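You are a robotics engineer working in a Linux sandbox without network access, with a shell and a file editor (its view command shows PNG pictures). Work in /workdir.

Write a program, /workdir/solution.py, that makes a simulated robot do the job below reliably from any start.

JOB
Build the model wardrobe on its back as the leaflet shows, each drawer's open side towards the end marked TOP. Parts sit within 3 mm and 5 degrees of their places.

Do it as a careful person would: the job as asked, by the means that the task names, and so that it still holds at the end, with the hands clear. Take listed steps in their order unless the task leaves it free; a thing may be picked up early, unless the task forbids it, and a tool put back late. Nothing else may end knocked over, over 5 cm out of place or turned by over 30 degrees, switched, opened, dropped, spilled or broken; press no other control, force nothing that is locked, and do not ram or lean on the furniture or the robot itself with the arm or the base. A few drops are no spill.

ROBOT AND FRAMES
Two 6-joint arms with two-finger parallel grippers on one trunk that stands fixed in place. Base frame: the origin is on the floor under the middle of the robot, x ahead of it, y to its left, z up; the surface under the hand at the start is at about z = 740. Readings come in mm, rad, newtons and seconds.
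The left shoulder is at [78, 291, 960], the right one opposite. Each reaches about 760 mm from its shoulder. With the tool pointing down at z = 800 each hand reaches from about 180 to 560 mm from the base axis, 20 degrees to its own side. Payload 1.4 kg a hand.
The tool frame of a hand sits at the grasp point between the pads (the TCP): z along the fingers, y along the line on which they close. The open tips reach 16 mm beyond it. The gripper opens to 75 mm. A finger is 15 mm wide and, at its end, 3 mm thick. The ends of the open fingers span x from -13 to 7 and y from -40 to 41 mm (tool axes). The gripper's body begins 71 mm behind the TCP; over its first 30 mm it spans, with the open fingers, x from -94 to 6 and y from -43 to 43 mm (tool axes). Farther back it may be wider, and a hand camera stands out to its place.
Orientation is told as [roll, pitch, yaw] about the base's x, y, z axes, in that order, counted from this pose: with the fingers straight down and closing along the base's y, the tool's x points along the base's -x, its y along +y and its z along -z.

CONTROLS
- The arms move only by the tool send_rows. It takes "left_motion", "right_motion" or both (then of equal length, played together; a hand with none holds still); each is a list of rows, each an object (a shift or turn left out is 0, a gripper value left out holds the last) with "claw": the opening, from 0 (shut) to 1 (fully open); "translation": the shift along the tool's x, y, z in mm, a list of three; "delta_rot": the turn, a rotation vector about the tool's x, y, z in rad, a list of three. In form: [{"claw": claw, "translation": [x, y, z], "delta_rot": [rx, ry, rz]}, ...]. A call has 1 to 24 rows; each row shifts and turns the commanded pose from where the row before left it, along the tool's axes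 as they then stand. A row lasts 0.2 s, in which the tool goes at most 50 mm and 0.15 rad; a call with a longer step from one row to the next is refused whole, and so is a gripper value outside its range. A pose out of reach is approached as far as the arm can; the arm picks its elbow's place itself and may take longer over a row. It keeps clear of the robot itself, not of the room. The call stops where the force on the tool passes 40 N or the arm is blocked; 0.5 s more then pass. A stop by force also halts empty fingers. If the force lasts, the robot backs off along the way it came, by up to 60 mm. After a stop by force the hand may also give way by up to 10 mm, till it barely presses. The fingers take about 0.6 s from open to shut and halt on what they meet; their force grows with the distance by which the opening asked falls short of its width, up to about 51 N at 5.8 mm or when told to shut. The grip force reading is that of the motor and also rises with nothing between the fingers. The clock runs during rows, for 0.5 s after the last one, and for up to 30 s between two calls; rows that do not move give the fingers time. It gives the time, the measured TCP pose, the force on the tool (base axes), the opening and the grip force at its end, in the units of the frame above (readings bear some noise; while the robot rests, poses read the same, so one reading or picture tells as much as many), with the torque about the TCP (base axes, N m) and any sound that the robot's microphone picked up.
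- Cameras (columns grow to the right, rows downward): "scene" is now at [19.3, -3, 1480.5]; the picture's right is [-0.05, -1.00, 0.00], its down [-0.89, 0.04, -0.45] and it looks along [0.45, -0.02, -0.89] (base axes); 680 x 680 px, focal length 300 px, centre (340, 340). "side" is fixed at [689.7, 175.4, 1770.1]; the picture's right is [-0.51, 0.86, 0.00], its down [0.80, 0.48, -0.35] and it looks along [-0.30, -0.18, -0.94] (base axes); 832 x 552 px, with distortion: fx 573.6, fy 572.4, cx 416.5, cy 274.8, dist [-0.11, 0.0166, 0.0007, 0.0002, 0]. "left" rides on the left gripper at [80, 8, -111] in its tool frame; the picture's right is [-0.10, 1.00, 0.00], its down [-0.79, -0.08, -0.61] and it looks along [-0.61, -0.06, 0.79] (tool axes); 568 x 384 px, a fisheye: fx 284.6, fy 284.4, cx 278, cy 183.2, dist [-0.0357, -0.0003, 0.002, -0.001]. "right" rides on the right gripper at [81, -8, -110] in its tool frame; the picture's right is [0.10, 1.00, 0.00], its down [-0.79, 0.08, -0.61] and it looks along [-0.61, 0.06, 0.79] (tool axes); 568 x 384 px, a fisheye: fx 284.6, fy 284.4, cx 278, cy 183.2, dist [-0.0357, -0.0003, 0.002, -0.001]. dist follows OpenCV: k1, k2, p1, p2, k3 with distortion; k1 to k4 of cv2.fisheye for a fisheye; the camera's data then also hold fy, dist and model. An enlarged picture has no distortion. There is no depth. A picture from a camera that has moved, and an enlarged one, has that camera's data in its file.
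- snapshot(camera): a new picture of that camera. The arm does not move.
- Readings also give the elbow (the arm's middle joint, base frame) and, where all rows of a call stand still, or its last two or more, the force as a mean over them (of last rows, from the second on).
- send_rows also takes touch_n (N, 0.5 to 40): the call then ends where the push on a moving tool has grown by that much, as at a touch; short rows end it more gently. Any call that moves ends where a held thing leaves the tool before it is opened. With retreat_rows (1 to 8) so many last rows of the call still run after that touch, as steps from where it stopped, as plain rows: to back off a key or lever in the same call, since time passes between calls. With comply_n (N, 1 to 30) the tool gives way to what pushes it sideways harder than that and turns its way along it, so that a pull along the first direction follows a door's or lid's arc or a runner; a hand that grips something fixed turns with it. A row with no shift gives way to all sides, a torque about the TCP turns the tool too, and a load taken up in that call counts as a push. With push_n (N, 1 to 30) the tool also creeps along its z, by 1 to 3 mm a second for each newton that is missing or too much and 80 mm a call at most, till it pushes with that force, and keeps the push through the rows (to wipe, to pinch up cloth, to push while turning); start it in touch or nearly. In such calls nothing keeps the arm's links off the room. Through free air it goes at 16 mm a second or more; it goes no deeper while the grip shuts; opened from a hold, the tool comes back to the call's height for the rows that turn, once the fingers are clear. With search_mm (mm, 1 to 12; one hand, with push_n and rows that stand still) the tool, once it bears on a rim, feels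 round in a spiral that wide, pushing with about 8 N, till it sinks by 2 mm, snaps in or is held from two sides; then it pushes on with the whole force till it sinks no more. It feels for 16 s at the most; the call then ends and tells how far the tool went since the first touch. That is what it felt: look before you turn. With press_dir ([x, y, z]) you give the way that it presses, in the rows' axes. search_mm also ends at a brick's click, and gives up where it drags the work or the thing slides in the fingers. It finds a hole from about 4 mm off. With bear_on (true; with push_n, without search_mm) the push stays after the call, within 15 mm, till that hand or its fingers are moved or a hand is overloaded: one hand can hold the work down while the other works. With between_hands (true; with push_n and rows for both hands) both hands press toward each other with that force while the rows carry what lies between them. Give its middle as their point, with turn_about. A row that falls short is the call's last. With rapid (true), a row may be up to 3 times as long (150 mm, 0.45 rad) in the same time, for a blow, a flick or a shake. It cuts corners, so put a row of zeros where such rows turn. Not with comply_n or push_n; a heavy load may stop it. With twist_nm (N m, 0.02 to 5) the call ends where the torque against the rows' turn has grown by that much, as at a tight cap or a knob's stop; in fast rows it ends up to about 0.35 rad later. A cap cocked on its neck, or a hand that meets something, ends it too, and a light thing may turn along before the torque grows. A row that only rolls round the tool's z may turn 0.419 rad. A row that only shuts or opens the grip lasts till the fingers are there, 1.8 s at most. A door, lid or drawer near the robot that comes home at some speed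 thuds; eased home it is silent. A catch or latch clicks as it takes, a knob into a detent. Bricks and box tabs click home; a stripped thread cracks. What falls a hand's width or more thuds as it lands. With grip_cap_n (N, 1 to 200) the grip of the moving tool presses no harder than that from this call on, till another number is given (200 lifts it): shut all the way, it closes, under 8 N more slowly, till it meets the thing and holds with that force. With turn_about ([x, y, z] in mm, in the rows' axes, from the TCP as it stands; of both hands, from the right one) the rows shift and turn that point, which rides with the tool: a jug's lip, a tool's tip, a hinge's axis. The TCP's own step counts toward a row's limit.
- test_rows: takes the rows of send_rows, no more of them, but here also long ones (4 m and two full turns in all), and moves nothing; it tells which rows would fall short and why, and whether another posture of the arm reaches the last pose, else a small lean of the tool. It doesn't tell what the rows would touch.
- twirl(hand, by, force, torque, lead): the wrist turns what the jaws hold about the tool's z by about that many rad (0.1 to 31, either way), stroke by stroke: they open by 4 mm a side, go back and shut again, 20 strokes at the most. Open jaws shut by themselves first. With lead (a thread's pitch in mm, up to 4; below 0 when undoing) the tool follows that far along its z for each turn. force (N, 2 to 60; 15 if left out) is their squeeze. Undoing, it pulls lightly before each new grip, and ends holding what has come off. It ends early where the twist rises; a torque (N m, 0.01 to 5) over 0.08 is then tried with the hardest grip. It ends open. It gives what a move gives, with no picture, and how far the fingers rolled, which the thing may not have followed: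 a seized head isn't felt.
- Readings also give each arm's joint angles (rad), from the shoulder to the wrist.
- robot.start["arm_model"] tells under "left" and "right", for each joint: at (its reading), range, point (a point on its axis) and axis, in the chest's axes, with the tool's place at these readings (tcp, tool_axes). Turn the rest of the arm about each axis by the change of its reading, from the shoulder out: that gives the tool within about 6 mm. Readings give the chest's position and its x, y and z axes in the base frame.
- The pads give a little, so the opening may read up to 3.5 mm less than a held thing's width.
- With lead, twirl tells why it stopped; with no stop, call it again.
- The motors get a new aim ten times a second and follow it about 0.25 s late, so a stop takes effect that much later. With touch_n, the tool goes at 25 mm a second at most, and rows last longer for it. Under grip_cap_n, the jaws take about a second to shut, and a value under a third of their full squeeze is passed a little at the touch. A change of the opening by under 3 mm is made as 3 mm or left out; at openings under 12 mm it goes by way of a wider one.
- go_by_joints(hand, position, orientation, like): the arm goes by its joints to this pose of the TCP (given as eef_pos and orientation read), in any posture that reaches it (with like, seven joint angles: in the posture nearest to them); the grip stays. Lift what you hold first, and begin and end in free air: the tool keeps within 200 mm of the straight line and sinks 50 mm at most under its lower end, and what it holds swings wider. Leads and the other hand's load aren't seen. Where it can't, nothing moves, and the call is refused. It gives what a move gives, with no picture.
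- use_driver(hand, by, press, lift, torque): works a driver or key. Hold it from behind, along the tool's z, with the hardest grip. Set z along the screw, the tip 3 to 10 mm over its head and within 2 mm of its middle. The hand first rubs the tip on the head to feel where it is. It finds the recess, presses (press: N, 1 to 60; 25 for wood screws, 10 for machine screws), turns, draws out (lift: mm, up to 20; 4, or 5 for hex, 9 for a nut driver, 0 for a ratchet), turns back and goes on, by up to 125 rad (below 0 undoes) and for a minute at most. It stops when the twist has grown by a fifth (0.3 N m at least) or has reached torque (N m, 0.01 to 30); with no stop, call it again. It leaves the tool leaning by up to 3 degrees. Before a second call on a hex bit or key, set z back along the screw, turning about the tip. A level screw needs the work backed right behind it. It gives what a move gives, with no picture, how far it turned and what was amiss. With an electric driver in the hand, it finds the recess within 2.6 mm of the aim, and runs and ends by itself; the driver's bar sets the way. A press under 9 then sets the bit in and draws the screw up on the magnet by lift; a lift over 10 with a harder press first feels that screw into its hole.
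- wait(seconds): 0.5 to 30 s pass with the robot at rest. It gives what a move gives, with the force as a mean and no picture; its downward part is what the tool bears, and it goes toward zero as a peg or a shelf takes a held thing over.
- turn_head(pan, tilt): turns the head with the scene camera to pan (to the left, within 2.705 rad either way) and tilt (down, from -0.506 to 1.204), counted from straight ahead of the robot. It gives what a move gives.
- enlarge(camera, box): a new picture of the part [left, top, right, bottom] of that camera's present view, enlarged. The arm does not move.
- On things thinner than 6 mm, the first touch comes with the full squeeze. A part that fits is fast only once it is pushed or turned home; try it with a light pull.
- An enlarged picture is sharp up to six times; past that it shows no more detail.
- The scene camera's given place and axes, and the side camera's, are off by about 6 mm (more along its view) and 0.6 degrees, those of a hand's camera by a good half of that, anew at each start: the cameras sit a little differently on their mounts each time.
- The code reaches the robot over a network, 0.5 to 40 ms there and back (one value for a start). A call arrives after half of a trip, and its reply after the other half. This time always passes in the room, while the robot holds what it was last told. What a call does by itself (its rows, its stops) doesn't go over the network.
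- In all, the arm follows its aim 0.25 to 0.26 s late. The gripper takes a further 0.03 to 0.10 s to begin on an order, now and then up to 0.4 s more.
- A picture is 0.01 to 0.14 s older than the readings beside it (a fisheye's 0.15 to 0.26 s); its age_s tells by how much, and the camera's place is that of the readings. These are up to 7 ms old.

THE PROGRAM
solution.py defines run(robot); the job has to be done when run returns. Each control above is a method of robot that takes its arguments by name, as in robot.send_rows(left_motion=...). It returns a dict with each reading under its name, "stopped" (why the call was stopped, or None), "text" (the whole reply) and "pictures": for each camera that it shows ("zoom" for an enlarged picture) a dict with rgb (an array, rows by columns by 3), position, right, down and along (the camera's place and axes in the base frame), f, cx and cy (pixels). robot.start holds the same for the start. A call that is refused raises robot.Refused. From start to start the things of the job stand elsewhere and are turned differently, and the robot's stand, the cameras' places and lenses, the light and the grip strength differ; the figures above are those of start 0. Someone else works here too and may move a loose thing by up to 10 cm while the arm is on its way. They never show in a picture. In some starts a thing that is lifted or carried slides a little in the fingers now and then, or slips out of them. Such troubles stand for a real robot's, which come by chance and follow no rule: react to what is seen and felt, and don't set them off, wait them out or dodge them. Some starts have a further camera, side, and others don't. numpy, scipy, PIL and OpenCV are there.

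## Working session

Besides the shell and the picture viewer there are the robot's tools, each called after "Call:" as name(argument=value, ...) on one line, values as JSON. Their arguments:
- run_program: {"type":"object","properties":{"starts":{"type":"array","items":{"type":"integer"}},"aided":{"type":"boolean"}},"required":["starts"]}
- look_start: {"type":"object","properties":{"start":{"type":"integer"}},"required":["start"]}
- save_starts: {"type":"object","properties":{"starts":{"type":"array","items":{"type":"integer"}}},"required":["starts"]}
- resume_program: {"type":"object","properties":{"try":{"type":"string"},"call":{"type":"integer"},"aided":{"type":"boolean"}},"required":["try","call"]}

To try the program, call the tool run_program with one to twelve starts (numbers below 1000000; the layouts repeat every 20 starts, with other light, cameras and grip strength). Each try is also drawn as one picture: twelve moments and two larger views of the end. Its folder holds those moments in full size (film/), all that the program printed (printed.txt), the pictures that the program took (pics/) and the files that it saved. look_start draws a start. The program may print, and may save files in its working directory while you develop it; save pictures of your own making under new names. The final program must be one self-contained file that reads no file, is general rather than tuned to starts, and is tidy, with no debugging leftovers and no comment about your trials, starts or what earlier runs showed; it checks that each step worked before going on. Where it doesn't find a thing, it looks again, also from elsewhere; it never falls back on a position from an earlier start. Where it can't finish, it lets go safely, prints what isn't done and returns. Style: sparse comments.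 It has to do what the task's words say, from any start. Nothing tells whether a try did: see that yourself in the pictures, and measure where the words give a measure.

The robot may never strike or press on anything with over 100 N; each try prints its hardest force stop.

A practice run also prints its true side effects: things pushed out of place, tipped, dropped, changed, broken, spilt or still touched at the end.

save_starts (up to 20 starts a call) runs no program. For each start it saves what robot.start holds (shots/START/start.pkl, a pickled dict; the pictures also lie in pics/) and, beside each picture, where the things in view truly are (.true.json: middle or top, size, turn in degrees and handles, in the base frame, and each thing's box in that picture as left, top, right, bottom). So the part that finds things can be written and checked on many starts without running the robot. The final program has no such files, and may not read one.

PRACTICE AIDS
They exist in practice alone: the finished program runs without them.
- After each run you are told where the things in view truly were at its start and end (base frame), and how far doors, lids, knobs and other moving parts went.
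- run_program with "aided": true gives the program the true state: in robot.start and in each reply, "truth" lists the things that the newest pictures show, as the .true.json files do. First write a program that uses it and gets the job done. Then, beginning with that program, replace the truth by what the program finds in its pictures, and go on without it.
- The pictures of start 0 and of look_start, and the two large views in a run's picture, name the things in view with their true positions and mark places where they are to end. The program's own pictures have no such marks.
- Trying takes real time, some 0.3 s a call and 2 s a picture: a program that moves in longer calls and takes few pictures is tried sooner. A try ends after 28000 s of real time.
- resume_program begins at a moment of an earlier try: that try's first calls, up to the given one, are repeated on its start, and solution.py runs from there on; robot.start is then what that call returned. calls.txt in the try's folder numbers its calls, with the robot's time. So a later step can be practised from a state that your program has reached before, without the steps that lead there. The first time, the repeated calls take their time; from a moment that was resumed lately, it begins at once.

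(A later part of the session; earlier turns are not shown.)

```bash
cd /workdir; sed -n 298,342p src/h_job.py; cat src/e_arm.py src/c_model.py
```

```text
        """Take the watched ends past an edge; while the second end is watched, the first is in touch."""
        touching = 1 in watch
        sideways = [within if k in watch else ANY if touching else 1.5 for k in (0, 1)]
        for _ in range(4):
            self.line_up(before, sideways, touching)
            if passed(self.ends()) or self.work_in(beyond, watch, passed):
                return
        raise Trouble(f"the {self.part.name} doesn't go in")

    def lower(self, inset, height):
        self.press((inset, height, height), 4)
        return self.look("down", height)

    def bottom_out(self, inset):
        """Take the part down; one that goes between walls may slide the last of the way by itself."""
        walled = self.part.name in BETWEEN
        if not walled:
            self.lower(inset, -self.depth / 2)
        ends = self.lower(inset, 0.5 - self.depth)
        for attempt in range(4):
            if ends[:, 2].max() < (8 if walled else 2.5) - self.depth:
                break
            sway = -np.sign(ends[:, 1]) * 1.5 * attempt
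            self.arm.slide(self.tool(inset, *[-self.depth - 1 - attempt] * 2, sway), 1)
            ends = self.look("bottom", sway)
        if ends[:, 2].max() > 14 - self.depth:
            raise Trouble(f"the {self.part.name} sticks")

    def hover(self):
        self.handler.travel(self.arm, self.tool(6, 22, 35))
        self.handler.look_at_build(self.arm, [self.part], learn=True)
        dev.log("hover", self.ends().ravel())  # dev

    def into_groove(self):
        self.hover()
        self.gate((2.5, 3, 10), (2.5, -4.5, 6), [0], lambda e: e[0, 2] < -1.5)
        self.gate((-2, -3, 4), (-2.5, -7, -7), [1], lambda e: e[:, 2].max() < -3.5)

    def find_slot(self):
        """Wipe the first end along its wall, askew, till its leading corner catches on the slot's side; ease off to let it in."""
        skew = np.array([0, 8 * DEG * self.length])
        way = max((-1, 1), key=lambda s: min(self.arm.linkage.room(self.tool(6, h, h + 15, s * skew)) for h in (-6, 22)))
        self.aside = way * (skew - 4)
        self.hover()
        self.line_up((7, 6, 21), (2.5, 5))


class Trouble(Exception):
    """A step did not go as meant."""


class OutOfReach(Trouble):
    """An arm fell short of a pose."""


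class Drift:
    """Gaussian process for how the true tool pose departs from the motors' reading."""

    NOISE = np.diag(sigma(0.8, 0.17) ** 2)

    def __init__(self, linkage):
        self.linkage, self.marks, self.errors = linkage, [], []

    def describe(self, T):
        q = self.linkage.angles(T)
        J = self.linkage.jacobian(q)
        weight = T[:3, :3] @ [-35, 0, -110]
        levers = J[2] + np.cross(J[3:].T, weight)[:, 2]
        sag = -J * levers * [0, 1 / 400, 1 / 300, 1 / 100, 1 / 100, 1 / 100] * DEG
        world = np.eye(6)
        world[:3, 3:] = np.cross(np.eye(3), T[:3, 3] - [0, 0, 1480]).T
        tool = np.kron(np.eye(2), T[:3, :3])
        return q, J * 0.4 * DEG, np.c_[J * 1.3 * DEG, 1.5 * sag, world * sigma(6, 0.5), tool * sigma(1.5, 0.4)]

    @staticmethod
    def kernel(marks, others):
        q, J, F = map(np.array, zip(*marks))
        p, K, G = map(np.array, zip(*others))
        near = np.exp(-0.5 * (((q[:, None] - p) / [0.6, 0.6, 0.6, 0.6, 0.6, 1.2]) ** 2).sum(2))
        return np.vstack(F) @ np.vstack(G).T + np.vstack(J) @ np.vstack(K).T * np.kron(near, np.ones((6, 6)))

    def learn(self, read, true):
        mark = self.describe(read)
        keep = [k for k, old in enumerate(self.marks) if np.abs(old[0] - mark[0]).max() > 0.12][-60:]
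        self.marks = [self.marks[k] for k in keep] + [mark]
        self.errors = [self.errors[k] for k in keep] + [offset(read, true)]
        self.inverse = np.linalg.inv(self.kernel(self.marks, self.marks) + np.kron(np.eye(len(self.marks)), self.NOISE))

    def predict(self, read):
        """The expected error and its standard deviations."""
        mark = [self.describe(read)]
        mean, cov = np.zeros(6), self.kernel(mark, mark) + self.NOISE
        if self.marks:
            link = self.kernel(mark, self.marks)
            gain = link @ self.inverse
            mean, cov = gain @ np.concatenate(self.errors), cov - gain @ link.T
        return mean, np.sqrt(np.diag(cov))


# How far each joint jumps when it breaks away from friction.
JUMP = np.array([1.0, 3, 5, 6, 3, 3]) * 1e-3


class Lag:
    """Kalman filter for how far each joint trails its command: a friction band and a sag."""

    NOISE = (np.array([1.2, 3.5, 5, 5, 2.5, 2.5]) * 1e-3) ** 2
    SPREAD = (np.array([(0.7, 1), (3, 4), (3.5, 6), (2, 5), (1.5, 3.5), (1.5, 1.5)]) * 1e-3) ** 2
    USUAL = np.array([(2.8, 0), (12.7, -1.5), (6, -2.5), (4, 0), (5.4, 0), (4.5, 0)]) * 1e-3

    def __init__(self):
        self.mean, self.cov = self.USUAL.copy(), self.SPREAD[:, None] * np.eye(2)

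    def fade(self, step):
        keep = 0.995 * np.exp(-np.linalg.norm(step[1:5]))
        self.mean = self.USUAL + keep * (self.mean - self.USUAL)
        self.cov = keep ** 2 * self.cov + (1 - keep ** 2) * self.SPREAD[:, None] * np.eye(2)

    def learn(self, step, lag):
        for j in np.flatnonzero(np.abs(step) > 0.8 * JUMP + 0.8e-3):
            h = np.array([np.sign(step[j]), 1.0])
            gain = self.cov[j] @ h / (h @ self.cov[j] @ h + self.NOISE[j])
            self.mean[j] += gain * np.clip(lag[j] - h @ self.mean[j], -0.015, 0.015)
            self.cov[j] -= np.outer(gain, h @ self.cov[j])
        self.mean = np.clip(self.mean, [0, -0.015], [0.02, 0.015])

    def lead(self, way):
        return self.mean[:, 0] * way + self.mean[:, 1]


def fewest_joints(slopes, miss):
    """The step that best takes out a miss, given that each joint that moves adds its own jump."""
    noise, best = (slopes ** 2).sum(0) * JUMP ** 2 / 2, None
    for use in np.array(list(itertools.product((0, 1), repeat=6)))[1:]:
        A = slopes * use
        step = np.linalg.solve(A.T @ A + np.eye(6) / 0.015 ** 2, A.T @ miss) * use
        cost = ((A @ step - miss) ** 2).sum() + noise @ use + step @ step / 0.015 ** 2
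        if best is None or cost < best[0]:
            best = cost, step
    return np.clip(best[1], -0.03, 0.03)


class Arm:
    """One arm, moved by the poses that its tool is truly to take."""

    def __init__(self, robot, side):
        self.robot, self.side = robot, side
        self.linkage = linkage = Linkage(robot.start, side)
        self.drift, self.lag = Drift(linkage), Lag()
        self.command = tool_pose(robot.start, side)
        self.hand = Frame(self.command)
        self.eye = Frame(inv(self.command) @ camera_pose(robot.start["pictures"][side]), self.hand)
        self.links = [Frame(np.eye(4), shape=Shape(boxes, drawn=False)) for _, boxes in LINKS]
        self.sighting = self.command, np.zeros(6)
        self.held, self.held_width, self.shut = None, 0.0, False
        self.calibrated = self.warm = self.parked = self.adrift = False
        self.note(robot.start)

    def note(self, reply):
        self.read, self.gap = tool_pose(reply, self.side), reply[self.side + "_finger_gap"]
        self.force = np.array(reply[self.side + "_ft_force"])
        self.hand.local, self.hand.shape = self.truth(self.read), hand_shape(round(self.gap))
        for link, (bend, _), T in zip(self.links, LINKS, self.linkage.frames(self.linkage.angles(self.hand.local))[1:]):
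            link.local = T @ bend

    def truth(self, read):
        where, rest = self.sighting
        away = np.linalg.norm(offset(where, read) / sigma(80, 30))
        return moved(read, self.drift.predict(read)[0] + rest * np.exp(-away ** 2))

    def motor(self, true):
        read = true
        for _ in range(3):
            read = moved(read, offset(self.truth(read), true))
        return read

    def sighted(self, learn):
        """Take the hand's present pose as seen by its camera."""
        if learn:
            self.drift.learn(self.read, self.hand.local)
        self.sighting = self.read, offset(self.read, self.hand.local) - self.drift.predict(self.read)[0]

    def send(self, poses, gap=None, rest=2):
        rows, commands = [], [self.command]
        for T in map(self.linkage.admit, poses):
            count = int(np.linalg.norm(offset(commands[-1], T).reshape(2, 3) / [[45], [0.13]], axis=1).max()) + 1
            for left in range(count, 0, -1):
                step = twist(inv(commands[-1]) @ blend(commands[-1], T, 1 / left))
                shift, turn = step[:3].round(1), step[3:].round(3)
                commands.append(commands[-1] @ pose(shift, turn))
                rows.append({"translation": shift.tolist(), "delta_rot": turn.tolist()})
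        rows += [{"translation": [0, 0, 0]} for _ in range(rest)]
        if gap is not None:
            rows[0]["claw"], self.shut = gap / OPEN, gap == 0
        for k in range(0, len(rows), 24):
            try:
                reply = self.robot.send_rows(**{self.side + "_motion": rows[k:k + 24]})
            except self.robot.Refused as refusal:
                raise Trouble(f"the {self.side} arm's move was refused: {refusal}") from refusal
            self.note(reply)
            short = "out of reach" in reply["text"]
            self.command = self.read if reply["stopped"] or short else commands[:k + 25][-1]
            self.adrift |= short
            if reply["stopped"]:
                raise Trouble(f"the {self.side} arm {reply['stopped']}")
            if short:
                self.anchor(reply)
                raise OutOfReach(f"the {self.side} arm fell short")
        if self.adrift:
            self.anchor(reply)

    def anchor(self, reply):
        """A row that falls short leaves the commanded pose unknown: command the present one."""
        position, orientation, joints = (list(reply[self.side + key]) for key in ("_eef_pos", "_orientation", "_joint angles"))
        with contextlib.suppress(self.robot.Refused):
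            after = self.robot.go_by_joints(hand=self.side, position=position, orientation=orientation, like=joints)
            self.command, self.adrift = self.read, False
            self.note(after)
        dev.log("ANCHOR", self.adrift, offset(self.command, self.read), [l for l in reply["text"].splitlines() if "reach" in l])  # dev

    def grasps(self):
        return self.gap > max(self.held_width - 4.5, 1.0)

    def grip(self, gap):
        self.send([], gap, rest=5)

    def led(self, T, lead):
        return moved(T, self.linkage.jacobian(self.linkage.angles(T)) @ lead)

    def drive(self, poses, free, rest=2):
        """Send poses and tell how far the joints went; in free air that shows how they trail."""
        before = self.linkage.angles(self.read)
        self.send(poses, rest=rest)
        if self.held and not self.grasps():
            raise Trouble(f"the {self.held.name} slipped from the fingers")
        after = self.linkage.angles(self.read)
        self.lag.fade(after - before)
        if free:
            self.lag.learn(after - before, self.linkage.angles(self.command) - after)
        return after - before

    def aim(self, true):
        """The reading for a true pose, and the lead with which friction leaves the joints there."""
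        target = self.motor(true)
        if self.linkage.room(target) < -0.2:
            raise OutOfReach(f"the {self.side} arm can't reach that far")
        way = (self.linkage.angles(target) - self.linkage.angles(self.read)) / 1.2e-3
        return target, self.lag.lead(np.clip(way, -1, 1))

    def line(self, true, pace=12.0, free=True, ahead=0):
        """Go straight to a pose, at about pace millimetres a row; ahead shifts the start, to keep up a push."""
        target, lead = self.aim(true)
        self.drive([self.led(T, lead) for T in straight(shifted(self.read, ahead), target, pace)], free)
        dev.moved(self, target)  # dev

    def slide(self, true, pace):
        """Go to a pose without easing the push on what the tool touches."""
        self.drive(straight(self.command, self.led(*self.aim(true)), pace), False)

    def trim(self, true, weigh, free=True, rounds=7):
        """Nudge a few joints at a time until the reading's errors, as weigh scales them, are under 1."""
        target, stuck = self.motor(true), np.zeros(6)
        for _ in range(rounds):
            miss = weigh @ offset(self.read, target)
            if np.abs(miss).max() < 1:
                break
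            now, command = self.linkage.angles(self.read), self.linkage.angles(self.command)
            J = self.linkage.jacobian(now)
            step = fewest_joints(weigh @ J, miss)
            way = np.sign(step)
            lead = step + self.lag.lead(way)
            lead = np.where(way * stuck > 0, way * np.maximum(way * lead, way * (command - now) + 0.8 * JUMP), lead)
            change = np.clip(now + lead - command, -0.05, 0.05) * (free | (way != 0))
            went = self.drive([moved(self.command, J @ change)], free, rest=1)
            stuck = way * (went * way < 0.8 * JUMP + 0.8e-3)
        dev.moved(self, target)  # dev

    def follow(self, path):
        first, last = offset(path[0], self.read), offset(path[-1], self.motor(path[-1]))
        poses = [moved(T, first + s * (last - first)) for T, s in zip(path, np.linspace(0, 1, len(path)))]
        self.drive(poses[1:], False, rest=3)

    def relax(self):
        self.send([self.led(self.read, self.lag.lead(0))])

    def view(self, wide=False):
        reply = self.robot.enlarge(camera=self.side, box=[70, 0, 490, 330] if wide else [110, 0, 450, 280])
        return View(reply["pictures"]["zoom"], self.eye)


def ease(count):
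    s = np.arange(1, count + 1) / count
    return (s + s * s * (3 - 2 * s)) / 2


def straight(A, B, pace=22.0):
    return [blend(A, B, s) for s in ease(int(np.linalg.norm(offset(A, B) * np.repeat([1, 150], 3)) / pace) + 1)]


def within_reach(arm, T, room=0.08):
    """The pose, drawn toward the shoulder if it is too far out."""
    inward = (arm.linkage.base - T[:3, 3]) * [1, 1, 0]
    nearer = (shifted(T, inward * s) for s in np.linspace(0, 0.4, 41))
    return next((S for S in nearer if arm.linkage.room(S) > room), T)


# ---------------------------------------------------------------- the kit

TABLE = 740.0
BED, DECK, RIM, SHELF_HEIGHT = 8.0, 14.5, 75.9, 52.6
THICK, THIN, PLAY, SLOT = 8.85, 5.7, 1.05, 3.0
SIDE_Y, END_X, DIVIDER_Y = 107.63, 114.68, -22.0
LONG_X, SHORT_X, RAIL_X, RAIL_Z = (-70.1, 75.1), (-69.05, -25.05, 19.05, 65.1), 43.1, 44.0


def slotted(length, slots):
    holes = [box(x - (w + PLAY) / 2, x + (w + PLAY) / 2, s * (THICK / 2 - SLOT), s * THICK, z - BED, RIM)
             for x, w, s, z in slots]
    return Shape([box(-length / 2, length / 2, -THICK / 2, THICK / 2, 0, RIM - BED)], holes)


def shelf(length):
    return Shape([box(-length / 2, length / 2, -THIN / 2, THIN / 2, 0, SHELF_HEIGHT)])


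def hanging_slots(side):
    return [(x, THIN, side, DECK) for x in LONG_X] + [(RAIL_X, 8.0, side, RAIL_Z)]


def drawer_slots(side):
    return [(x, THIN, side, DECK) for x in SHORT_X]


def end_slots(side):
    return [(x, THICK, side, 0) for x in (-END_X, END_X)]


def rack(gaps):
    solids = [box(-108, 108, -77, 77, 0, 7.5)] + [box(s * 51.4, s * 94.9, -77, 77, 7.5, 21.1) for s in (-1, 1)]
    return Shape(solids, [box(-200, 200, y - w / 2 - 0.6, y + w / 2 + 0.6, 7.5, 99) for y, w in gaps])


GROOVE = 5.05
SHAPES = {
    "back": Shape([box(-132, 132, -119, 119, 0, DECK)],
                  [box(-125.8, 125.8, y - GROOVE, y + GROOVE, BED, 99) for y in (-SIDE_Y, SIDE_Y)]
                  + [box(x - GROOVE, x + GROOVE, -SIDE_Y, SIDE_Y, BED, 99) for x in (-END_X, END_X)]
                  + [box(-END_X, END_X, DIVIDER_Y - GROOVE, DIVIDER_Y + GROOVE, BED, 99)]),
    "hanging side": slotted(250, end_slots(-1) + hanging_slots(-1)),
    "drawer side": slotted(250, end_slots(1) + drawer_slots(1)),
    "floor": slotted(211.5, [(DIVIDER_Y, THICK, -1, 0)]),
    "roof": slotted(211.5, [(DIVIDER_Y, THICK, 1, 0)]),
    "divider": slotted(225.4, hanging_slots(1) + drawer_slots(-1)),
    "rail": Rod(125.6, 4.0),
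    "long shelf": shelf(125.6),
    "short shelf": shelf(81.5),
    "drawer": Shape([box(-37.55, 37.55, -18.25, 18.25, 0, 58.2), box(-15.9, 15.9, -3.75, 3.75, 58.2, 72.2)],
                    [box(-33.8, 33.8, -15.0, 99, 3, 52.6)]),
    "door": Shape([box(-109.55, 109.55, -29.55, 29.55, 0, 5.3), box(-26.1, 26.1, -18.5, -10.8, 5.3, 21.7)]),
    "left rack": rack([(-60, THICK), (-20, THICK), (20, THICK), (60, THIN)]),
    "right rack": rack([(60, THICK), (20, THICK), (-20, THIN), (-60, THIN)]),
    "stand": Shape([box(-45, 45, -12, 12, 0, 5.4)] + [box(s * 33.2, s * 43, -12, 12, 5.4, 23.7) for s in (-1, 1)],
                   [box(-99, 99, -5, 5, 18, 99)]),
}

RACKED = {
    "left rack": [("hanging side", 0, -60, 8), ("floor", 0, -20, 8), ("roof", 0, 20, 8),
                  ("long shelf", -76, 60, 8), ("long shelf", 76, 60, 8)],
    "right rack": [("divider", 0, 60, 8), ("drawer side", 0, 20, 8)]
                  + [("short shelf", x, y, 8) for x in (-73, 73) for y in (-20, -60)],
    "stand": [("rail", 0, 0, 18)],
}
HANDLES = {"drawer": 14.0, "door": 16.4}
REVERSIBLE = ("rail", "long shelf", "short shelf")
BETWEEN = REVERSIBLE + ("drawer",)
SIDES = ("hanging side", "drawer side")
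WALLS = SIDES + ("roof", "floor", "divider")


def block(name):
    """The middle and the half sizes of a part, less its handle."""
    low, high = SHAPES[name].hull - [[0], [HANDLES.get(name, 0)]] * UP
    return (low + high) / 2, (high - low) / 2


# The leaflet's steps. Places are in the back panel's frame, whose x points to the end marked TOP.
HANGING_Y, DRAWER_Y = (SIDE_Y + DIVIDER_Y) / 2, (DIVIDER_Y - SIDE_Y) / 2
ACROSS = 90 * DEG
STEPS = ([("hanging side", flat(0, SIDE_Y, BED)), ("drawer side", flat(0, -SIDE_Y, BED)),
          ("roof", flat(END_X, 0, BED, ACROSS)), ("floor", flat(-END_X, 0, BED, ACROSS)),
          ("divider", flat(0, DIVIDER_Y, BED)), ("rail", flat(RAIL_X, HANGING_Y, RAIL_Z, ACROSS))]
         + [("long shelf", flat(x, HANGING_Y, DECK, ACROSS)) for x in LONG_X[::-1]]
         + [("short shelf", flat(x, DRAWER_Y, DECK, ACROSS)) for x in SHORT_X[::-1]]
         + [("drawer", flat(x, DRAWER_Y, DECK, -ACROSS)) for x in (-3.0, -47.05, -91.1)]
         + [("door", flat(0, HANGING_Y + s * 30.2, DECK + SHELF_HEIGHT + 0.4, (1 - s) * ACROSS)) for s in (-1, 1)])


# ---------------------------------------------------------------- the robot's own shape

OPEN = 75.0
PLINTH = Shape([box(-100, 151, -470, 470, 700, 895)], drawn=False)
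# Slices of a finger: from z, to z, farthest x, thickness.
FINGER = [(16, 6, -13, 5), (6, -4, -21, 7.5), (-4, -14, -30, 11), (-14, -19, -35, 13), (-19, -24, -41, 15),
          (-24, -36, -56, 19), (-36, -48, -80, 23), (-48, -64, -95, 25)]
WRIST = [box(-95, 7, -42, 42, -85, -58), box(-73, -15, -29, 29, -190, -85),
         box(-15, 64, -8, 8, -124, -110), box(66, 100, -17, 17, -130, -98)]
LINKS = [(pose(), [box(-35, 299, -36, 36, -35, 35)]),
         (pose(r=(0, 0.24, 0)), [box(-30, 45, -37, 37, -30, 84), box(45, 200, -24, 24, 34, 84), box(200, 272, -30, 30, 30, 88)]),
         (pose(), [box(-30, 30, -30, 30, -100, 0), box(30, 65, -30, 30, -104, -44)])]
FINGERTIPS = Lines([np.array(edge) * [1, s, 1] for s in (-1, 1) for edge in (
    [(7, 40, 16), (5.1, 46, -8.5)], [(5.1, 46, -8.5), (5, 53, -25)],
    [(7, 37.5, 16), (-4.5, 37.5, 15.9)], [(-4.5, 37.5, 15.9), (-33.2, 37.5, -20)])])


def fingers(gap):
    return [box(x, 7, s * gap / 2, s * (gap / 2 + t), z0, z1) for z0, z1, x, t in FINGER for s in (-1, 1)]


@functools.cache
def hand_shape(gap):
    return Shape([b + [[-1.5], [1.5]] for b in fingers(gap) + WRIST], drawn=False)


@functools.cache
def hand_skin(gap):
    """Points on the hand, and the room that each of them needs."""
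    fine, coarse = skin(fingers(gap)[:10], 6), skin(fingers(gap)[10:] + [b + [[-6], [6]] for b in WRIST], 16)
    return np.r_[fine, coarse], np.r_[np.full(len(fine), 1.0), np.full(len(coarse), 8.0)]
```

```bash
cd /workdir; cat src/f_bench.py; cat dev/devtools.py
```

```text
# ---------------------------------------------------------------- the bench as the cameras see it

REGION = (170, 790, -620, 520)
KIT = ["left rack", "right rack", "back", "stand"] + ["door"] * 2 + ["drawer"] * 3
# For each kind of thing: the turns to try, the grid's pitch and how many candidates to check.
SEARCHES = {"left rack": ((-0.4, 0.4), 4, 3), "right rack": ((-0.4, 0.4), 4, 3), "back": ((-np.pi, np.pi), 3, 3),
            "stand": ((-0.5, 0.5), 2, 3), "door": ((-np.pi, np.pi), 3, 8), "drawer": ((0, np.pi), 2, 6)}

# How far a part strays from its expected pose as a rule, and how far to search when it isn't there.
Freedom = collections.namedtuple("Freedom", "play roam")
FIXED = Freedom(sigma((0.2, 0.2, 0.05), (0.01, 0.01, 0.05)), None)
LYING = Freedom(sigma((0.5, 0.5, 0.1), (0.02, 0.02, 0.2)), sigma((5, 5, 0.01), (0.01, 0.01, 2.5)))
IN_RACK = Freedom(sigma((2, 0.4, 0.2), (1, 0.1, 0.2)), sigma((6, 0.3, 0.1), (2, 0.05, 0.1)))
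WOBBLY = Freedom(sigma((0.6, 0.4, 0.2), (1.0, 0.1, 0.2)), sigma((0.5, 0.3, 0.3), (6, 0.02, 0.1)))
FALLEN = Freedom(sigma(1, 1), sigma(3, 3))
SEATED = Freedom(sigma((0.6, 0.5, 0.25), (0.6, 0.1, 0.25)), sigma((1, 0.5, 4), (1, 1.5, 0.3)))


def gripped(local):
    """Between the pads a part can slide along them, and turn about the line on which they close."""
    shut = np.abs(local[1, :3]) > 0.7
    return Freedom(sigma(np.where(shut, 0.15, 0.5), np.where(shut, 0.4, 0.2)),
                   sigma(np.where(shut, 0.3, 4), np.where(shut, 3, 0.3)))


def leaning(angle):
    """How a board stands in its groove when it leans by this angle."""
    foot = -np.sign(angle) * THICK / 2
    slid = np.sign(angle) * max((DECK - BED) * np.tan(abs(angle)) - (GROOVE - THICK / 2), 0)
    return pose((0, foot + slid, 0), (angle, 0, 0)) @ pose((0, -foot, 0))


class Part(Frame):
    """A body with the pose that it is expected near, and how far it may stray from that."""

    def __init__(self, name, local, parent=None):
        super().__init__(local, parent, SHAPES[name], name)
        self.length, self.width, self.height = self.shape.hull[1] - self.shape.hull[0]
        self.seat, self.freedom, self.home = local, IN_RACK if parent else LYING, (parent, local)
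        self.place = self.step = None
        self.facing_seen = self.tumbled = self.over_place = False
        self.load = [Part(kind, flat(*at), self) for kind, *at in RACKED.get(name, [])]

    def error(self):
        return twist(inv(self.place) @ self.local)

    def expected(self):
        if self.freedom is WOBBLY:
            return self.place @ leaning(self.error()[3])
        if self.freedom is LYING:
            turn = self.local[:2, :3] @ self.seat[:2, :3].T
            shift = self.local[:2, 3] - self.seat[:2, 3]
            return moved(self.seat, np.r_[shift, 0, 0, 0, np.arctan2(turn[1, 0] - turn[0, 1], np.trace(turn))])
        return self.seat

    def rest(self, parent, freedom, seat=None):
        self.hang_on(parent)
        self.freedom, self.place = freedom, None
        self.local = self.seat = self.local if seat is None else seat

    def settle_in(self, back, place):
        self.rest(back, WOBBLY if self.name in SIDES else SEATED, place)
        self.place = place

    def seated(self, leeway=1.0):
        middle, error = (0, 0, self.height / 2), inv(self.place) @ self.local
        shift = (apply(error, middle) - middle) * [0.4 if self.name in BETWEEN else 1, 1, 1]
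        turn = rotvec(error) * [self.name != "rail", 1, 1]
        return max(np.linalg.norm(shift) / (2.8 if self.name == "door" else 2.4), np.linalg.norm(turn) / (3 * DEG)) < leeway

    def inside_others(self):
        """Whether a built part's pose would have it sunk into what bears it or what lies at its ends."""
        x, _, z = np.zeros(3) if self.place is None else self.error()[:3]
        return z < -1.5 or (z < 2.5 and abs(x) > 2.5)

    def bears(self, other):
        """Whether another part sits in this one's slots."""
        ends = apply(inv(self.world), other.corners())
        return self.name in WALLS and other.step > self.step and box_distance(ends, self.shape.hull[None]).min() < 0.5

    def flip(self, axis):
        """Turn the model over about one of its own axes."""
        middle = block(self.name)[0]
        turn = pose(middle, np.pi * np.eye(3)[axis]) @ pose(-middle)
        self.local, self.seat = self.local @ turn, self.seat @ turn

    def corners(self):
        return apply(self.world, list(itertools.product(*self.shape.hull.T)))


class Bench:
    def __init__(self, robot):
        self.robot, self.rng = robot, np.random.default_rng(0)
        self.arms = [Arm(robot, side) for side in ("left", "right")]
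        self.head = Frame(np.eye(4))
        self.eye = Frame(np.eye(4), self.head)
        self.plinth = Frame(np.eye(4), shape=PLINTH)
        self.parts, self.back, self.before = [], None, None
        self.missing = [Part(name, flat(0, 0, TABLE)) for name in KIT]

    def limbs(self, *but):
        return [b for arm in self.arms if arm not in but for b in [arm.hand] + arm.links]

    def bodies(self):
        return self.parts + [self.plinth] + self.limbs()

    def obstacles(self, *but):
        return [b for b in self.parts + [self.plinth] if b not in but]

    def build_corners(self, margin=0):
        spans = (-128 - margin, 128 + margin), (-115 - margin, 115 + margin), (10, 80)
        return apply(self.back.world, list(itertools.product(*spans)))

    def face_table(self):
        self.robot.turn_head(pan=0.0, tilt=1.08)
        picture = self.robot.snapshot(camera="scene")["pictures"]["scene"]
        self.head.local = camera_pose(picture)
        self.whole = View(picture, self.eye)

    def overhead(self, points):
        """An enlarged picture from the head that shows the points."""
        uv = self.whole.project(points)
        side = int(np.clip(np.ptp(uv, axis=0).max() + 10, 114, 680))
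        left, top = np.clip((uv.min(0) + uv.max(0) - side) / 2, 0, 680 - side).astype(int).tolist()
        picture = self.robot.enlarge(camera="scene", box=[left, top, left + side, top + side])["pictures"]["zoom"]
        self.head.local = camera_pose(picture)
        return View(picture, self.eye)

    def overview(self):
        return self.overhead(np.array(list(itertools.product(REGION[:2], REGION[2:], [TABLE]))))

    def tiles(self):
        ys = np.linspace(REGION[2], REGION[3], 4)
        return [self.overhead(np.array(list(itertools.product(xs, (y0 - 15, y1 + 15), (TABLE, TABLE + 70)))))
                for xs in ((REGION[0], 560), (440, REGION[1])) for y0, y1 in zip(ys, ys[1:])]

    def in_view(self, views):
        def shows(view, part):
            uv = view.project(part.corners())
            return (uv.max(0) > 0).all() and (uv.min(0) < view.size).all()
        return [p for p in self.parts if any(shows(v, p) for v in views)]

    def adjust(self, views, loose=None, prior=None):
        """Fit all that the views show; loose widens the play of what may have moved."""
        wanted = self.in_view(views)
        spread = {p: p.freedom.play for p in wanted} | (loose or {})
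        return Fit(views, wanted, self.bodies(), spread, {p: p.expected() for p in wanted} | (prior or {}))

    def hunt(self, views, frame, spread, reach=30):
        """Search for one frame by the edges that move with it."""
        wanted = [p for p in self.in_view(views) if any((frame in p.chain()) != (frame in v.frame.chain()) for v in views)]
        search(views, wanted, self.bodies(), {frame: spread}, self.rng, reach)

    def improve(self, fit, views, frame, spread, loose, prior, coarse=False):
        """Search for a frame, and keep the new fit if clearly more edges agree with it."""
        before = {f: f.local for f in fit.frames + [frame]}
        if coarse:
            self.hunt([v.halved() for v in views], frame, spread, 45)
        self.hunt(views, frame, spread / (3 if coarse else 1), 40)
        trial = self.adjust(views, loose | {frame: spread / 2}, prior | {frame: frame.local})
        dev.log("      improve", frame.name, fit.worth(), trial.worth(), offset(before[frame], frame.local) * [1, 1, 1, 57, 57, 57])  # dev
        if trial.worth() > fit.worth() + 12 and not (isinstance(frame, Part) and frame.inside_others()):
            if isinstance(frame, Part) and frame.freedom is not LYING and frame.freedom is not WOBBLY:
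                frame.seat = frame.local
            prior[frame] = frame.expected() if isinstance(frame, Part) else frame.local
            return trial
        for f, T in before.items():
            f.local = T
        return fit

    def review(self, fit, views, loose, prior, suspects=()):
        """Search for the parts that don't show where they are expected."""
        for part in sorted(self.in_view(views), key=lambda p: len(p.chain())):
            share, found = fit.support(part)
            doubtful = share < (0.6 if part.freedom is SEATED else 0.8) and fit.tried(part) - found > 14
            if part.freedom.roam is not None and (part in suspects or doubtful):
                fit = self.improve(fit, views, part, part.freedom.roam, loose, prior)
        return fit

    def observe(self, arm, points, suspects=(), learn=False):
        """Look with the head and the hand, and bring the hand and all that is in view up to date."""
        dev.before(self, arm, points, suspects, learn)  # dev
        views = top, own = self.overhead(points), arm.view()
        guess = arm.hand.local
        doubt = np.repeat(np.linalg.norm(arm.drift.predict(arm.read)[1].reshape(2, 3), axis=1) / 1.4, 3)
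        loose, prior = {arm.hand: doubt * 1.5 if learn else sigma(1.2, 0.35)}, {arm.hand: guess}
        helpers = [a for a in self.arms if a is not arm and a.held and not a.parked]
        loose |= {a.hand: sigma(1.5, 0.4) for a in helpers}
        if doubt[0] > 3:
            self.hunt([own.halved()], arm.hand, doubt * 0.7, 45)
        if learn:
            self.hunt([own], arm.hand, sigma(1.8, 0.5))
        fit = self.adjust(views, loose, prior)
        if fit.support(view=own)[0] < 0.7:
            fit = self.improve(fit, views, arm.hand, sigma(1.8, 0.5), loose, prior)
        fit = self.review(fit, views, loose, prior, suspects)
        if fit.support(view=own)[0] < 0.6:
            fit = self.review(self.improve(fit, views, arm.hand, np.maximum(doubt, sigma(5, 1.5)), loose, prior, True), views, loose, prior)
        share, found = fit.support(view=own)
        dev.observed(self, arm, fit, top, own, guess)  # dev
        if share < 0.55 or found < 25:
            arm.hand.local = guess
            raise Trouble("the hand camera's picture doesn't match the bench")
        if arm.held and np.abs(twist(inv(arm.held.seat) @ arm.held.local) / arm.held.freedom.play).max() > 2.5:
            arm.held.seat = arm.held.local
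        arm.sighted(learn)
        for helper in helpers:
            helper.sighted(False)
        return fit

    def calibrate(self, arm):
        """Find where the camera sits on the hand, by the open fingers in its picture."""
        tips, mount = Frame(np.eye(4), arm.hand, FINGERTIPS), arm.eye.local
        view = arm.view()
        search([view], [tips], [tips], {arm.eye: sigma(2.5, 0.3)}, self.rng)
        fit = Fit([view], [tips], [tips], {arm.eye: sigma(3, 0.35)}, {arm.eye: mount})
        arm.calibrated = fit.support()[0] > 0.6
        dev.log("mount", arm.side, fit.support(), offset(mount, arm.eye.local))  # dev
        if not arm.calibrated:
            arm.eye.local = mount

    def tint(self, views, part, points):
        """How yellow the part looks at some points of its own."""
        points, values = apply(part.world, points), []
        for view in views:
            uv = view.project(points)
            uv = uv[view.inside(uv) & ~hidden(view.frame.world[:3, 3], points, self.bodies())]
            _, green, blue = view.picture["rgb"][tuple(uv.round().astype(int).T[::-1])].astype(float).T
            values.extend((green - blue) / (green + blue + 1))
        return np.median(values) if values else np.nan

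    def has_handle(self, views, part):
        """Whether a brass handle stands where the model has it; glare may bleach its top."""
        top = part.height - HANDLES[part.name]
        y, reach = (-14.65, 22) if part.name == "door" else (0, 13)
        xs = np.linspace(-reach, reach, 7)
        face = [(x * 2.4, dy, top) for x in xs[[0, 1, 5, 6]] for dy in (-10, 0, 10)]
        crown = [(x, y + dy, part.height) for x in xs for dy in (-1.5, 1.5)]
        flanks = [(x, y + dy, top + dz) for x in xs for dy in (-3.9, 3.9) for dz in (6, 9)]
        return any(self.tint(views, part, handle) > self.tint(views, part, face) + 0.06 for handle in (crown, flanks))

    def shows(self, fit, views, part, share, whole=False):
        support, found = fit.support(None if whole else part)
        return support > share and found > 20 and (part.name not in HANDLES or self.has_handle(views, part))

    def discover(self, views, root):
        """Put root where the views show it, at its present height and tilt, with all that hangs on it."""
        yaws, cell, tries = SEARCHES[root.name]
        group = [p for p in self.parts if root in p.chain()]
        others = [b for b in self.bodies() if b not in group]
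        kept, best = root.local, None
        tall = root.name.endswith("rack")
        for T in Survey(views, REGION, others, cell).spot(root, group[tall:], tries, yaws):
            root.local = T
            spread = {root: sigma((3, 3, 0.3 if self.back else 4), (0.3, 0.3, 1.5))}
            search(views, group, self.bodies(), spread, self.rng, 14)
            fit = Fit(views, group, self.bodies(), spread)
            if self.shows(fit, views, root, best[0] if best else 0.55 if root.step is None else 0.8, True):
                best = fit.support()[0], root.local
        root.local = best[1] if best else kept
        dev.log("discover", root.name, best and best[0], root.local[:3, 3], heading(root.local) / DEG)  # dev
        return best is not None

    def is_near(self, views, part, spread):
        """Whether the views show the part about where it is put."""
        self.hunt(views, part, spread, 45)
        if part.freedom is not LYING and part.freedom is not WOBBLY:
            part.seat = part.local
        fit = self.adjust(views, {part: spread})
        dev.log("near?", part.name, fit.support(part), part.local[:3, 3])  # dev
        return self.shows(fit, views, part, 0.78)

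    def find(self, views, part):
        """Look for a thing in its rack, in its place in the build, and standing on the table."""
        if part.home[0]:
            part.rest(part.home[0], IN_RACK, part.home[1])
            if self.is_near(views, part, IN_RACK.roam * [3, 1, 1, 1, 1, 1]):
                return True
        if part.over_place:
            part.settle_in(self.back, STEPS[part.step][1])
            if self.is_near(views, part, part.freedom.roam):
                return True
        part.rest(None, LYING, flat(0, 0, TABLE))
        return part.name in KIT and self.discover(views, part)

    def lose(self, part):
        self.parts.remove(part)
        self.missing.append(part)
        part.facing_seen = False

    def dropped(self):
        return [p for p in self.missing if p.step is not None]

    def remember(self):
        """Keep a picture of the table, to tell later where a dropped part has landed."""
        self.before = self.overview(), {p: Frame(p.world, shape=p.shape) for p in self.parts}

    def rummage(self, part):
        picture, places = self.before
        return Rummage(picture, self.overview(), [places[p] for p in places if p is part] + self.limbs(), block(part.name)[1], self.rng)

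    def lay(self, part, T):
        """Put a fallen part with the middle of its block at a pose."""
        roll = np.arctan2(-T[2, 1], T[2, 2]) * (part.name == "rail")
        part.rest(None, FALLEN, T @ pose(r=(roll, 0, 0)) @ pose(-block(part.name)[0]))

    def turn_over(self, views, part):
        """Flip the part's model if it clearly fits better so, or as well and upright; gives the fit and whether it did."""
        start, tries = (part.local, part.seat), []
        for axis in (None, 0, 1, 2):
            part.local, part.seat = start
            if axis is not None:
                part.flip(axis)
            fit = Fit(views, [part], self.bodies(), {part: part.freedom.play})
            upright = 4 * part.world[2, 2] * (part.name in REVERSIBLE)
            handle = 40 * (part.name in HANDLES and self.has_handle(views, part))
            tries.append((fit.worth() + upright + handle + 6 * (axis is None), fit, axis, part.local, part.seat))
        dev.log("flips", part.name, [round(t[0]) for t in tries])  # dev
        _, fit, axis, part.local, part.seat = max(tries, key=lambda t: t[0])
        return fit, axis is not None

    def identify(self, views, part, guesses):
        """Take the guess that the views bear out best, and tell whether they do so well."""
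        tries = []
        for T in guesses:
            self.lay(part, T)
            search(views, [part], self.bodies(), {part: sigma(1.5, 1.5)}, self.rng, 14)
            tries.append((self.turn_over(views, part)[0], part.local))
        fit, T = max(tries, key=lambda t: t[0].worth())
        part.rest(None, FALLEN, T)
        dev.log("identify", part.name, *["%.2f/%d" % fit.support(view=v) for v in views], twist(T) * [1, 1, 1, 57.3, 57.3, 57.3])  # dev
        [dev.shown(fit, v, k) for k, v in enumerate(views)]  # dev
        return all(fit.support(view=v)[0] > 0.6 and fit.support(view=v)[1] > 15 for v in views)

    def confirm(self, part):
        """Count a loose part as lost unless the head sees it where it should be."""
        views = [self.overhead(part.corners())]
        if not self.shows(self.review(self.adjust(views), views, {}, {}, [part]), views, part, 0.7):
            self.lose(part)

    def take_stock(self, views):
        """Look in the views for every thing that is missing."""
        queue = list(self.missing)
        for part in queue:
            self.parts += [part] + part.load
            if not self.find(views, part):
                del self.parts[-1 - len(part.load):]
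                continue
            self.missing.remove(part)
            if part.name == "back":
                self.back = part
                roots = {p: sigma((20, 20, 0.01), (0.002, 0.002, 5)) for p in self.parts if p.parent is None}
                self.adjust(views, roots | {self.eye: sigma(6, 0.6)})
                queue += [p for p in self.missing if p.name.endswith("rack")]
            if part.name == "drawer" and part.place is None:
                self.tell_facing(views, part)
        self.adjust(views)
        for part in self.parts:
            if part.name in RACKED:
                part.rest(None, FIXED, part.expected())

    def find_build(self):
        """Bring the back panel's pose up to date; tells whether the head sees it."""
        views = [self.overhead(self.build_corners(25))]
        for spread in (1, 3, 10):
            self.hunt(views, self.back, sigma((spread, spread, 0.01), (0.01, 0.01, spread / 3)), 45)
            fit = self.adjust(views, {self.back: sigma((10, 10, 0.05), (0.02, 0.02, 3))})
            if fit.support(self.back)[0] > 0.75:
                return True
        return self.discover(self.tiles(), self.back)

    def check_build(self):
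        """Bring the built parts up to date from the head's view, and return those that are there."""
        views = [self.overhead(self.build_corners())]
        placed = [p for p in self.parts if p.place is not None]
        for part in placed:
            part.local = part.expected()
        fit = self.review(self.adjust(views), views, {}, {}, [p for p in placed if p.name in SIDES])
        dev.shown(fit, views[0])  # dev
        dev.log("built", *["%.2f/%d" % fit.support(p) for p in placed])  # dev
        for part in placed:
            if fit.support(part)[0] < 0.35 and fit.tried(part) > 30:
                dev.log("GONE", part.name)  # dev
                self.lose(part)
        return [p for p in placed if p in self.parts]

    def tell_facing(self, views, drawer):
        """Turn a drawer's model so that it opens where the views show a dark inside; tells whether they settle it."""
        others = [b for b in self.bodies() if b is not drawer]
        for view, side in itertools.product(views, (1, -1)):
            eye = view.frame.world[:3, 3]
            points = apply(drawer.world, list(itertools.product(np.linspace(-30, 30, 13), [side * 18.3], np.linspace(8, 48, 8))))
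            uv = view.project(points)
            uv = uv[view.inside(uv) & ~hidden(eye, points, others)]
            if side * unit(eye - points.mean(0)) @ drawer.world[:3, 1] > 0.22 and len(uv) > 0.8 * len(points):
                dark, light = np.percentile(view.colours(uv).mean(1), (8, 92))
                dev.log("facing", side, dark / light)  # dev
                if not 0.57 < dark / light < 0.73:
                    if (dark / light < 0.65) != (side > 0):
                        drawer.flip(2)
                    return Fit(views, [drawer], self.bodies(), {drawer: drawer.freedom.play}).support()[0] > 0.7
        return False


import os, pickle, time
np.set_printoptions(suppress=True, precision=2, linewidth=220, legacy="1.25")
class Dev:
    def __init__(s): s.f=None; s.n=0; s.t0=time.time(); s.calls=0; s.save=True; s.zooms=0; s.miss=np.zeros(6); s.opts={}; s.drops=[]; s.fuse=s.reshut=None; s.rng=np.random.default_rng(); s.skipped=set(); s.dropped=False
    def log(s,*a):
        if s.f is None: s.f=open('log.txt','a',buffering=1)
        print('%4d %4.0f %3.0f'%(s.calls,time.time()-s.t0,time.process_time()),*[round(float(x),2) if isinstance(x,(float,np.floating)) else np.round(x,2) if isinstance(x,tuple) else x for x in a],file=s.f)
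    def draw(s,view,fit):
        im=view.picture['rgb'][:,:,::-1].copy()
        for p in fit.probes:
            if p.view is view:
                shift=p.linearise([])[0]; miss,worth=p.match(shift,1.0)
                for uv,m,w in zip(p.uv+shift[:,None]*p.normal,miss,worth):
                    cv2.circle(im,tuple(np.round(uv*16).astype(int)),14,(0,255,0) if abs(m)<1 and w>0.1 else (0,0,255),-1,cv2.LINE_AA,4)
        return cv2.resize(im,(im.shape[1]*680//im.shape[0],680))
    def before(s,bench,arm,points,suspects,learn):
        s.held=arm.held.local if arm.held else None
        if s.save: s.dump((bench,arm,points,suspects,learn,s.zooms),'st%04d.pkl'%(s.calls+2),True)
    def moved(s,arm,target):
        s.miss=offset(target,arm.read)*[1,1,1,57.3,57.3,57.3]
    def observed(s,bench,arm,fit,top,own,guess):
        d=offset(guess,arm.hand.local)*[1,1,1,57.3,57.3,57.3]
        s.log('   obs top %.2f/%d own %.2f/%d'%(*fit.support(view=top),*fit.support(view=own)),'held %.2f/%d'%fit.support(arm.held) if arm.held else '','dh',d.round(1),(twist(inv(s.held)@arm.held.local)*[1,1,1,57.3,57.3,57.3]).round(1) if arm.held else '','motor',s.miss.round(1))
        if s.save: cv2.imwrite('o%04d.jpg'%s.calls,np.hstack([s.draw(top,fit),s.draw(own,fit)]),[cv2.IMWRITE_JPEG_QUALITY,80])
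    def shown(s,fit,view,k=''):
        if s.save: cv2.imwrite('i%04d%s.jpg'%(s.calls,k),s.draw(view,fit),[cv2.IMWRITE_JPEG_QUALITY,80])
    def dump(s,what,path,light=False):
        class P(pickle.Pickler):
            def persistent_id(_,o):
                if isinstance(o,Counted): return 'robot'
                if light and isinstance(o,View): return 'robot'
                if isinstance(o,Freedom):
                    for k,v in globals().items():
                        if o is v and k.isupper(): return k
                if isinstance(o,Shape):
                    for k,v in SHAPES.items():
                        if v is o: return 'S'+k
                if isinstance(o,type) and globals().get(o.__name__) is o and o.__module__==Dev.__module__: return o.__name__
        with open(path,'wb') as f: P(f).dump(what)
    def sabotage(s,kw):
        job=getattr(s,'job',None)
        if job is None: return
        (key,rows),=kw.items(); arm=job.bench.arms[key.startswith('right')]
        if s.reshut is arm: rows[0].setdefault('claw',0); s.reshut=None
        if not arm.held or arm.held.step not in s.drops: return
        if s.fuse is None: s.fuse=int(s.rng.integers(*s.opts.get('fuse',[5,36]))); s.log('FUSE',s.fuse)
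        for i,row in enumerate(rows):
            s.fuse-=np.linalg.norm(row['translation'])>2
            if s.fuse<=0:
                row['claw']=min((arm.held_width+9)/75,1); s.fuse=None; s.drops.remove(arm.held.step); s.log('DROP',arm.held.name,i,len(rows))
                if i+2<len(rows): rows[i+2]['claw']=0; del rows[i+5:]; s.cut=True
                else: s.reshut=arm
                s.dropped=True
                return
    def checkpoint(s,job,tag):
        s.job=job
        if s.opts.get('skip') and 4<tag[0]<17 and job.setbacks[tag[0]]>4.5 and not any(a.held for a in job.bench.arms):
            s.log('SKIP',tag[0]); s.skipped.add(tag[0]); job.target=None
            for p in job.bench.parts+job.bench.missing:
                if p.step==tag[0]: p.step=None
        s.dump(job,'ck%04d.pkl'%s.calls); s.log('CHECKPOINT',tag)
    def load(s,path,robot):
        class U(pickle.Unpickler):
            def persistent_load(_,k): return robot if k=='robot' else globals()[k] if k in globals() else SHAPES[k[1:]]
        job=U(open(path,'rb')).load()
        return job
dev=Dev()
class Counted:
    def __init__(s,robot): s._r=robot; s.start=robot.start; s.Refused=robot.Refused
    def __getattr__(s,k):
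        f=getattr(s._r,k)
        def call(**kw):
            if k=='send_rows': dev.sabotage(kw)
            dev.calls+=1; dev.zooms+=k=='enlarge'; r=f(**kw); s.last=r
            if r.get('stopped'): dev.log('STOPPED',r['stopped'])
            snd=[l for l in r.get('text','').split('\n') if 'sound' in l.lower() or 'hear' in l.lower()]
            if snd: dev.log('SOUND',snd)
            return r
        return call
_open=Job.open_steps
Job.open_steps=lambda self:[k for k in _open(self) if k not in dev.skipped]
_note=Arm.note
def _noted(self,reply):
    _note(self,reply)
    if dev.dropped:
        dev.dropped=False; self.anchor(reply); self.adrift=False
        self.send([],0,rest=3)
        raise Trouble('(dev) dropped')
Arm.note=_noted
_run=run
def run(robot):
    import traceback,json
    import resource,signal
    def late(*a): print('WATCHDOG'); dev.log('WATCHDOG',''.join(traceback.format_stack()[-6:])); os._exit(0)
    signal.signal(signal.SIGALRM,late); signal.alarm(json.load(open('/workdir/dev/cfg.json')).get('limit',3000))
    resource.setrlimit(resource.RLIMIT_DATA,(int(1.0e9),)*2)
    robot=Counted(robot); cfg=json.load(open('/workdir/dev/cfg.json')); dev.opts=cfg
    for k,drops in enumerate(cfg.get('drops',[])):
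        try: os.mkdir('/tmp/slot_%s_%d'%(cfg['tag'],k))
        except FileExistsError: continue
        dev.drops=list(drops); dev.log('DROPS',drops); break
    try:
        if cfg.get('resume') and robot.start['time']>1:
            dev.calls=int(cfg['resume'][-8:-4]); job=dev.load(cfg['resume'],robot); job.build(); job.finish()
        else: _run(robot)
    except BaseException as e:
        dev.log(traceback.format_exc()); print('CRASH',repr(e)[:300])
    dev.log('END rss',resource.getrusage(0).ru_maxrss//1000)
```

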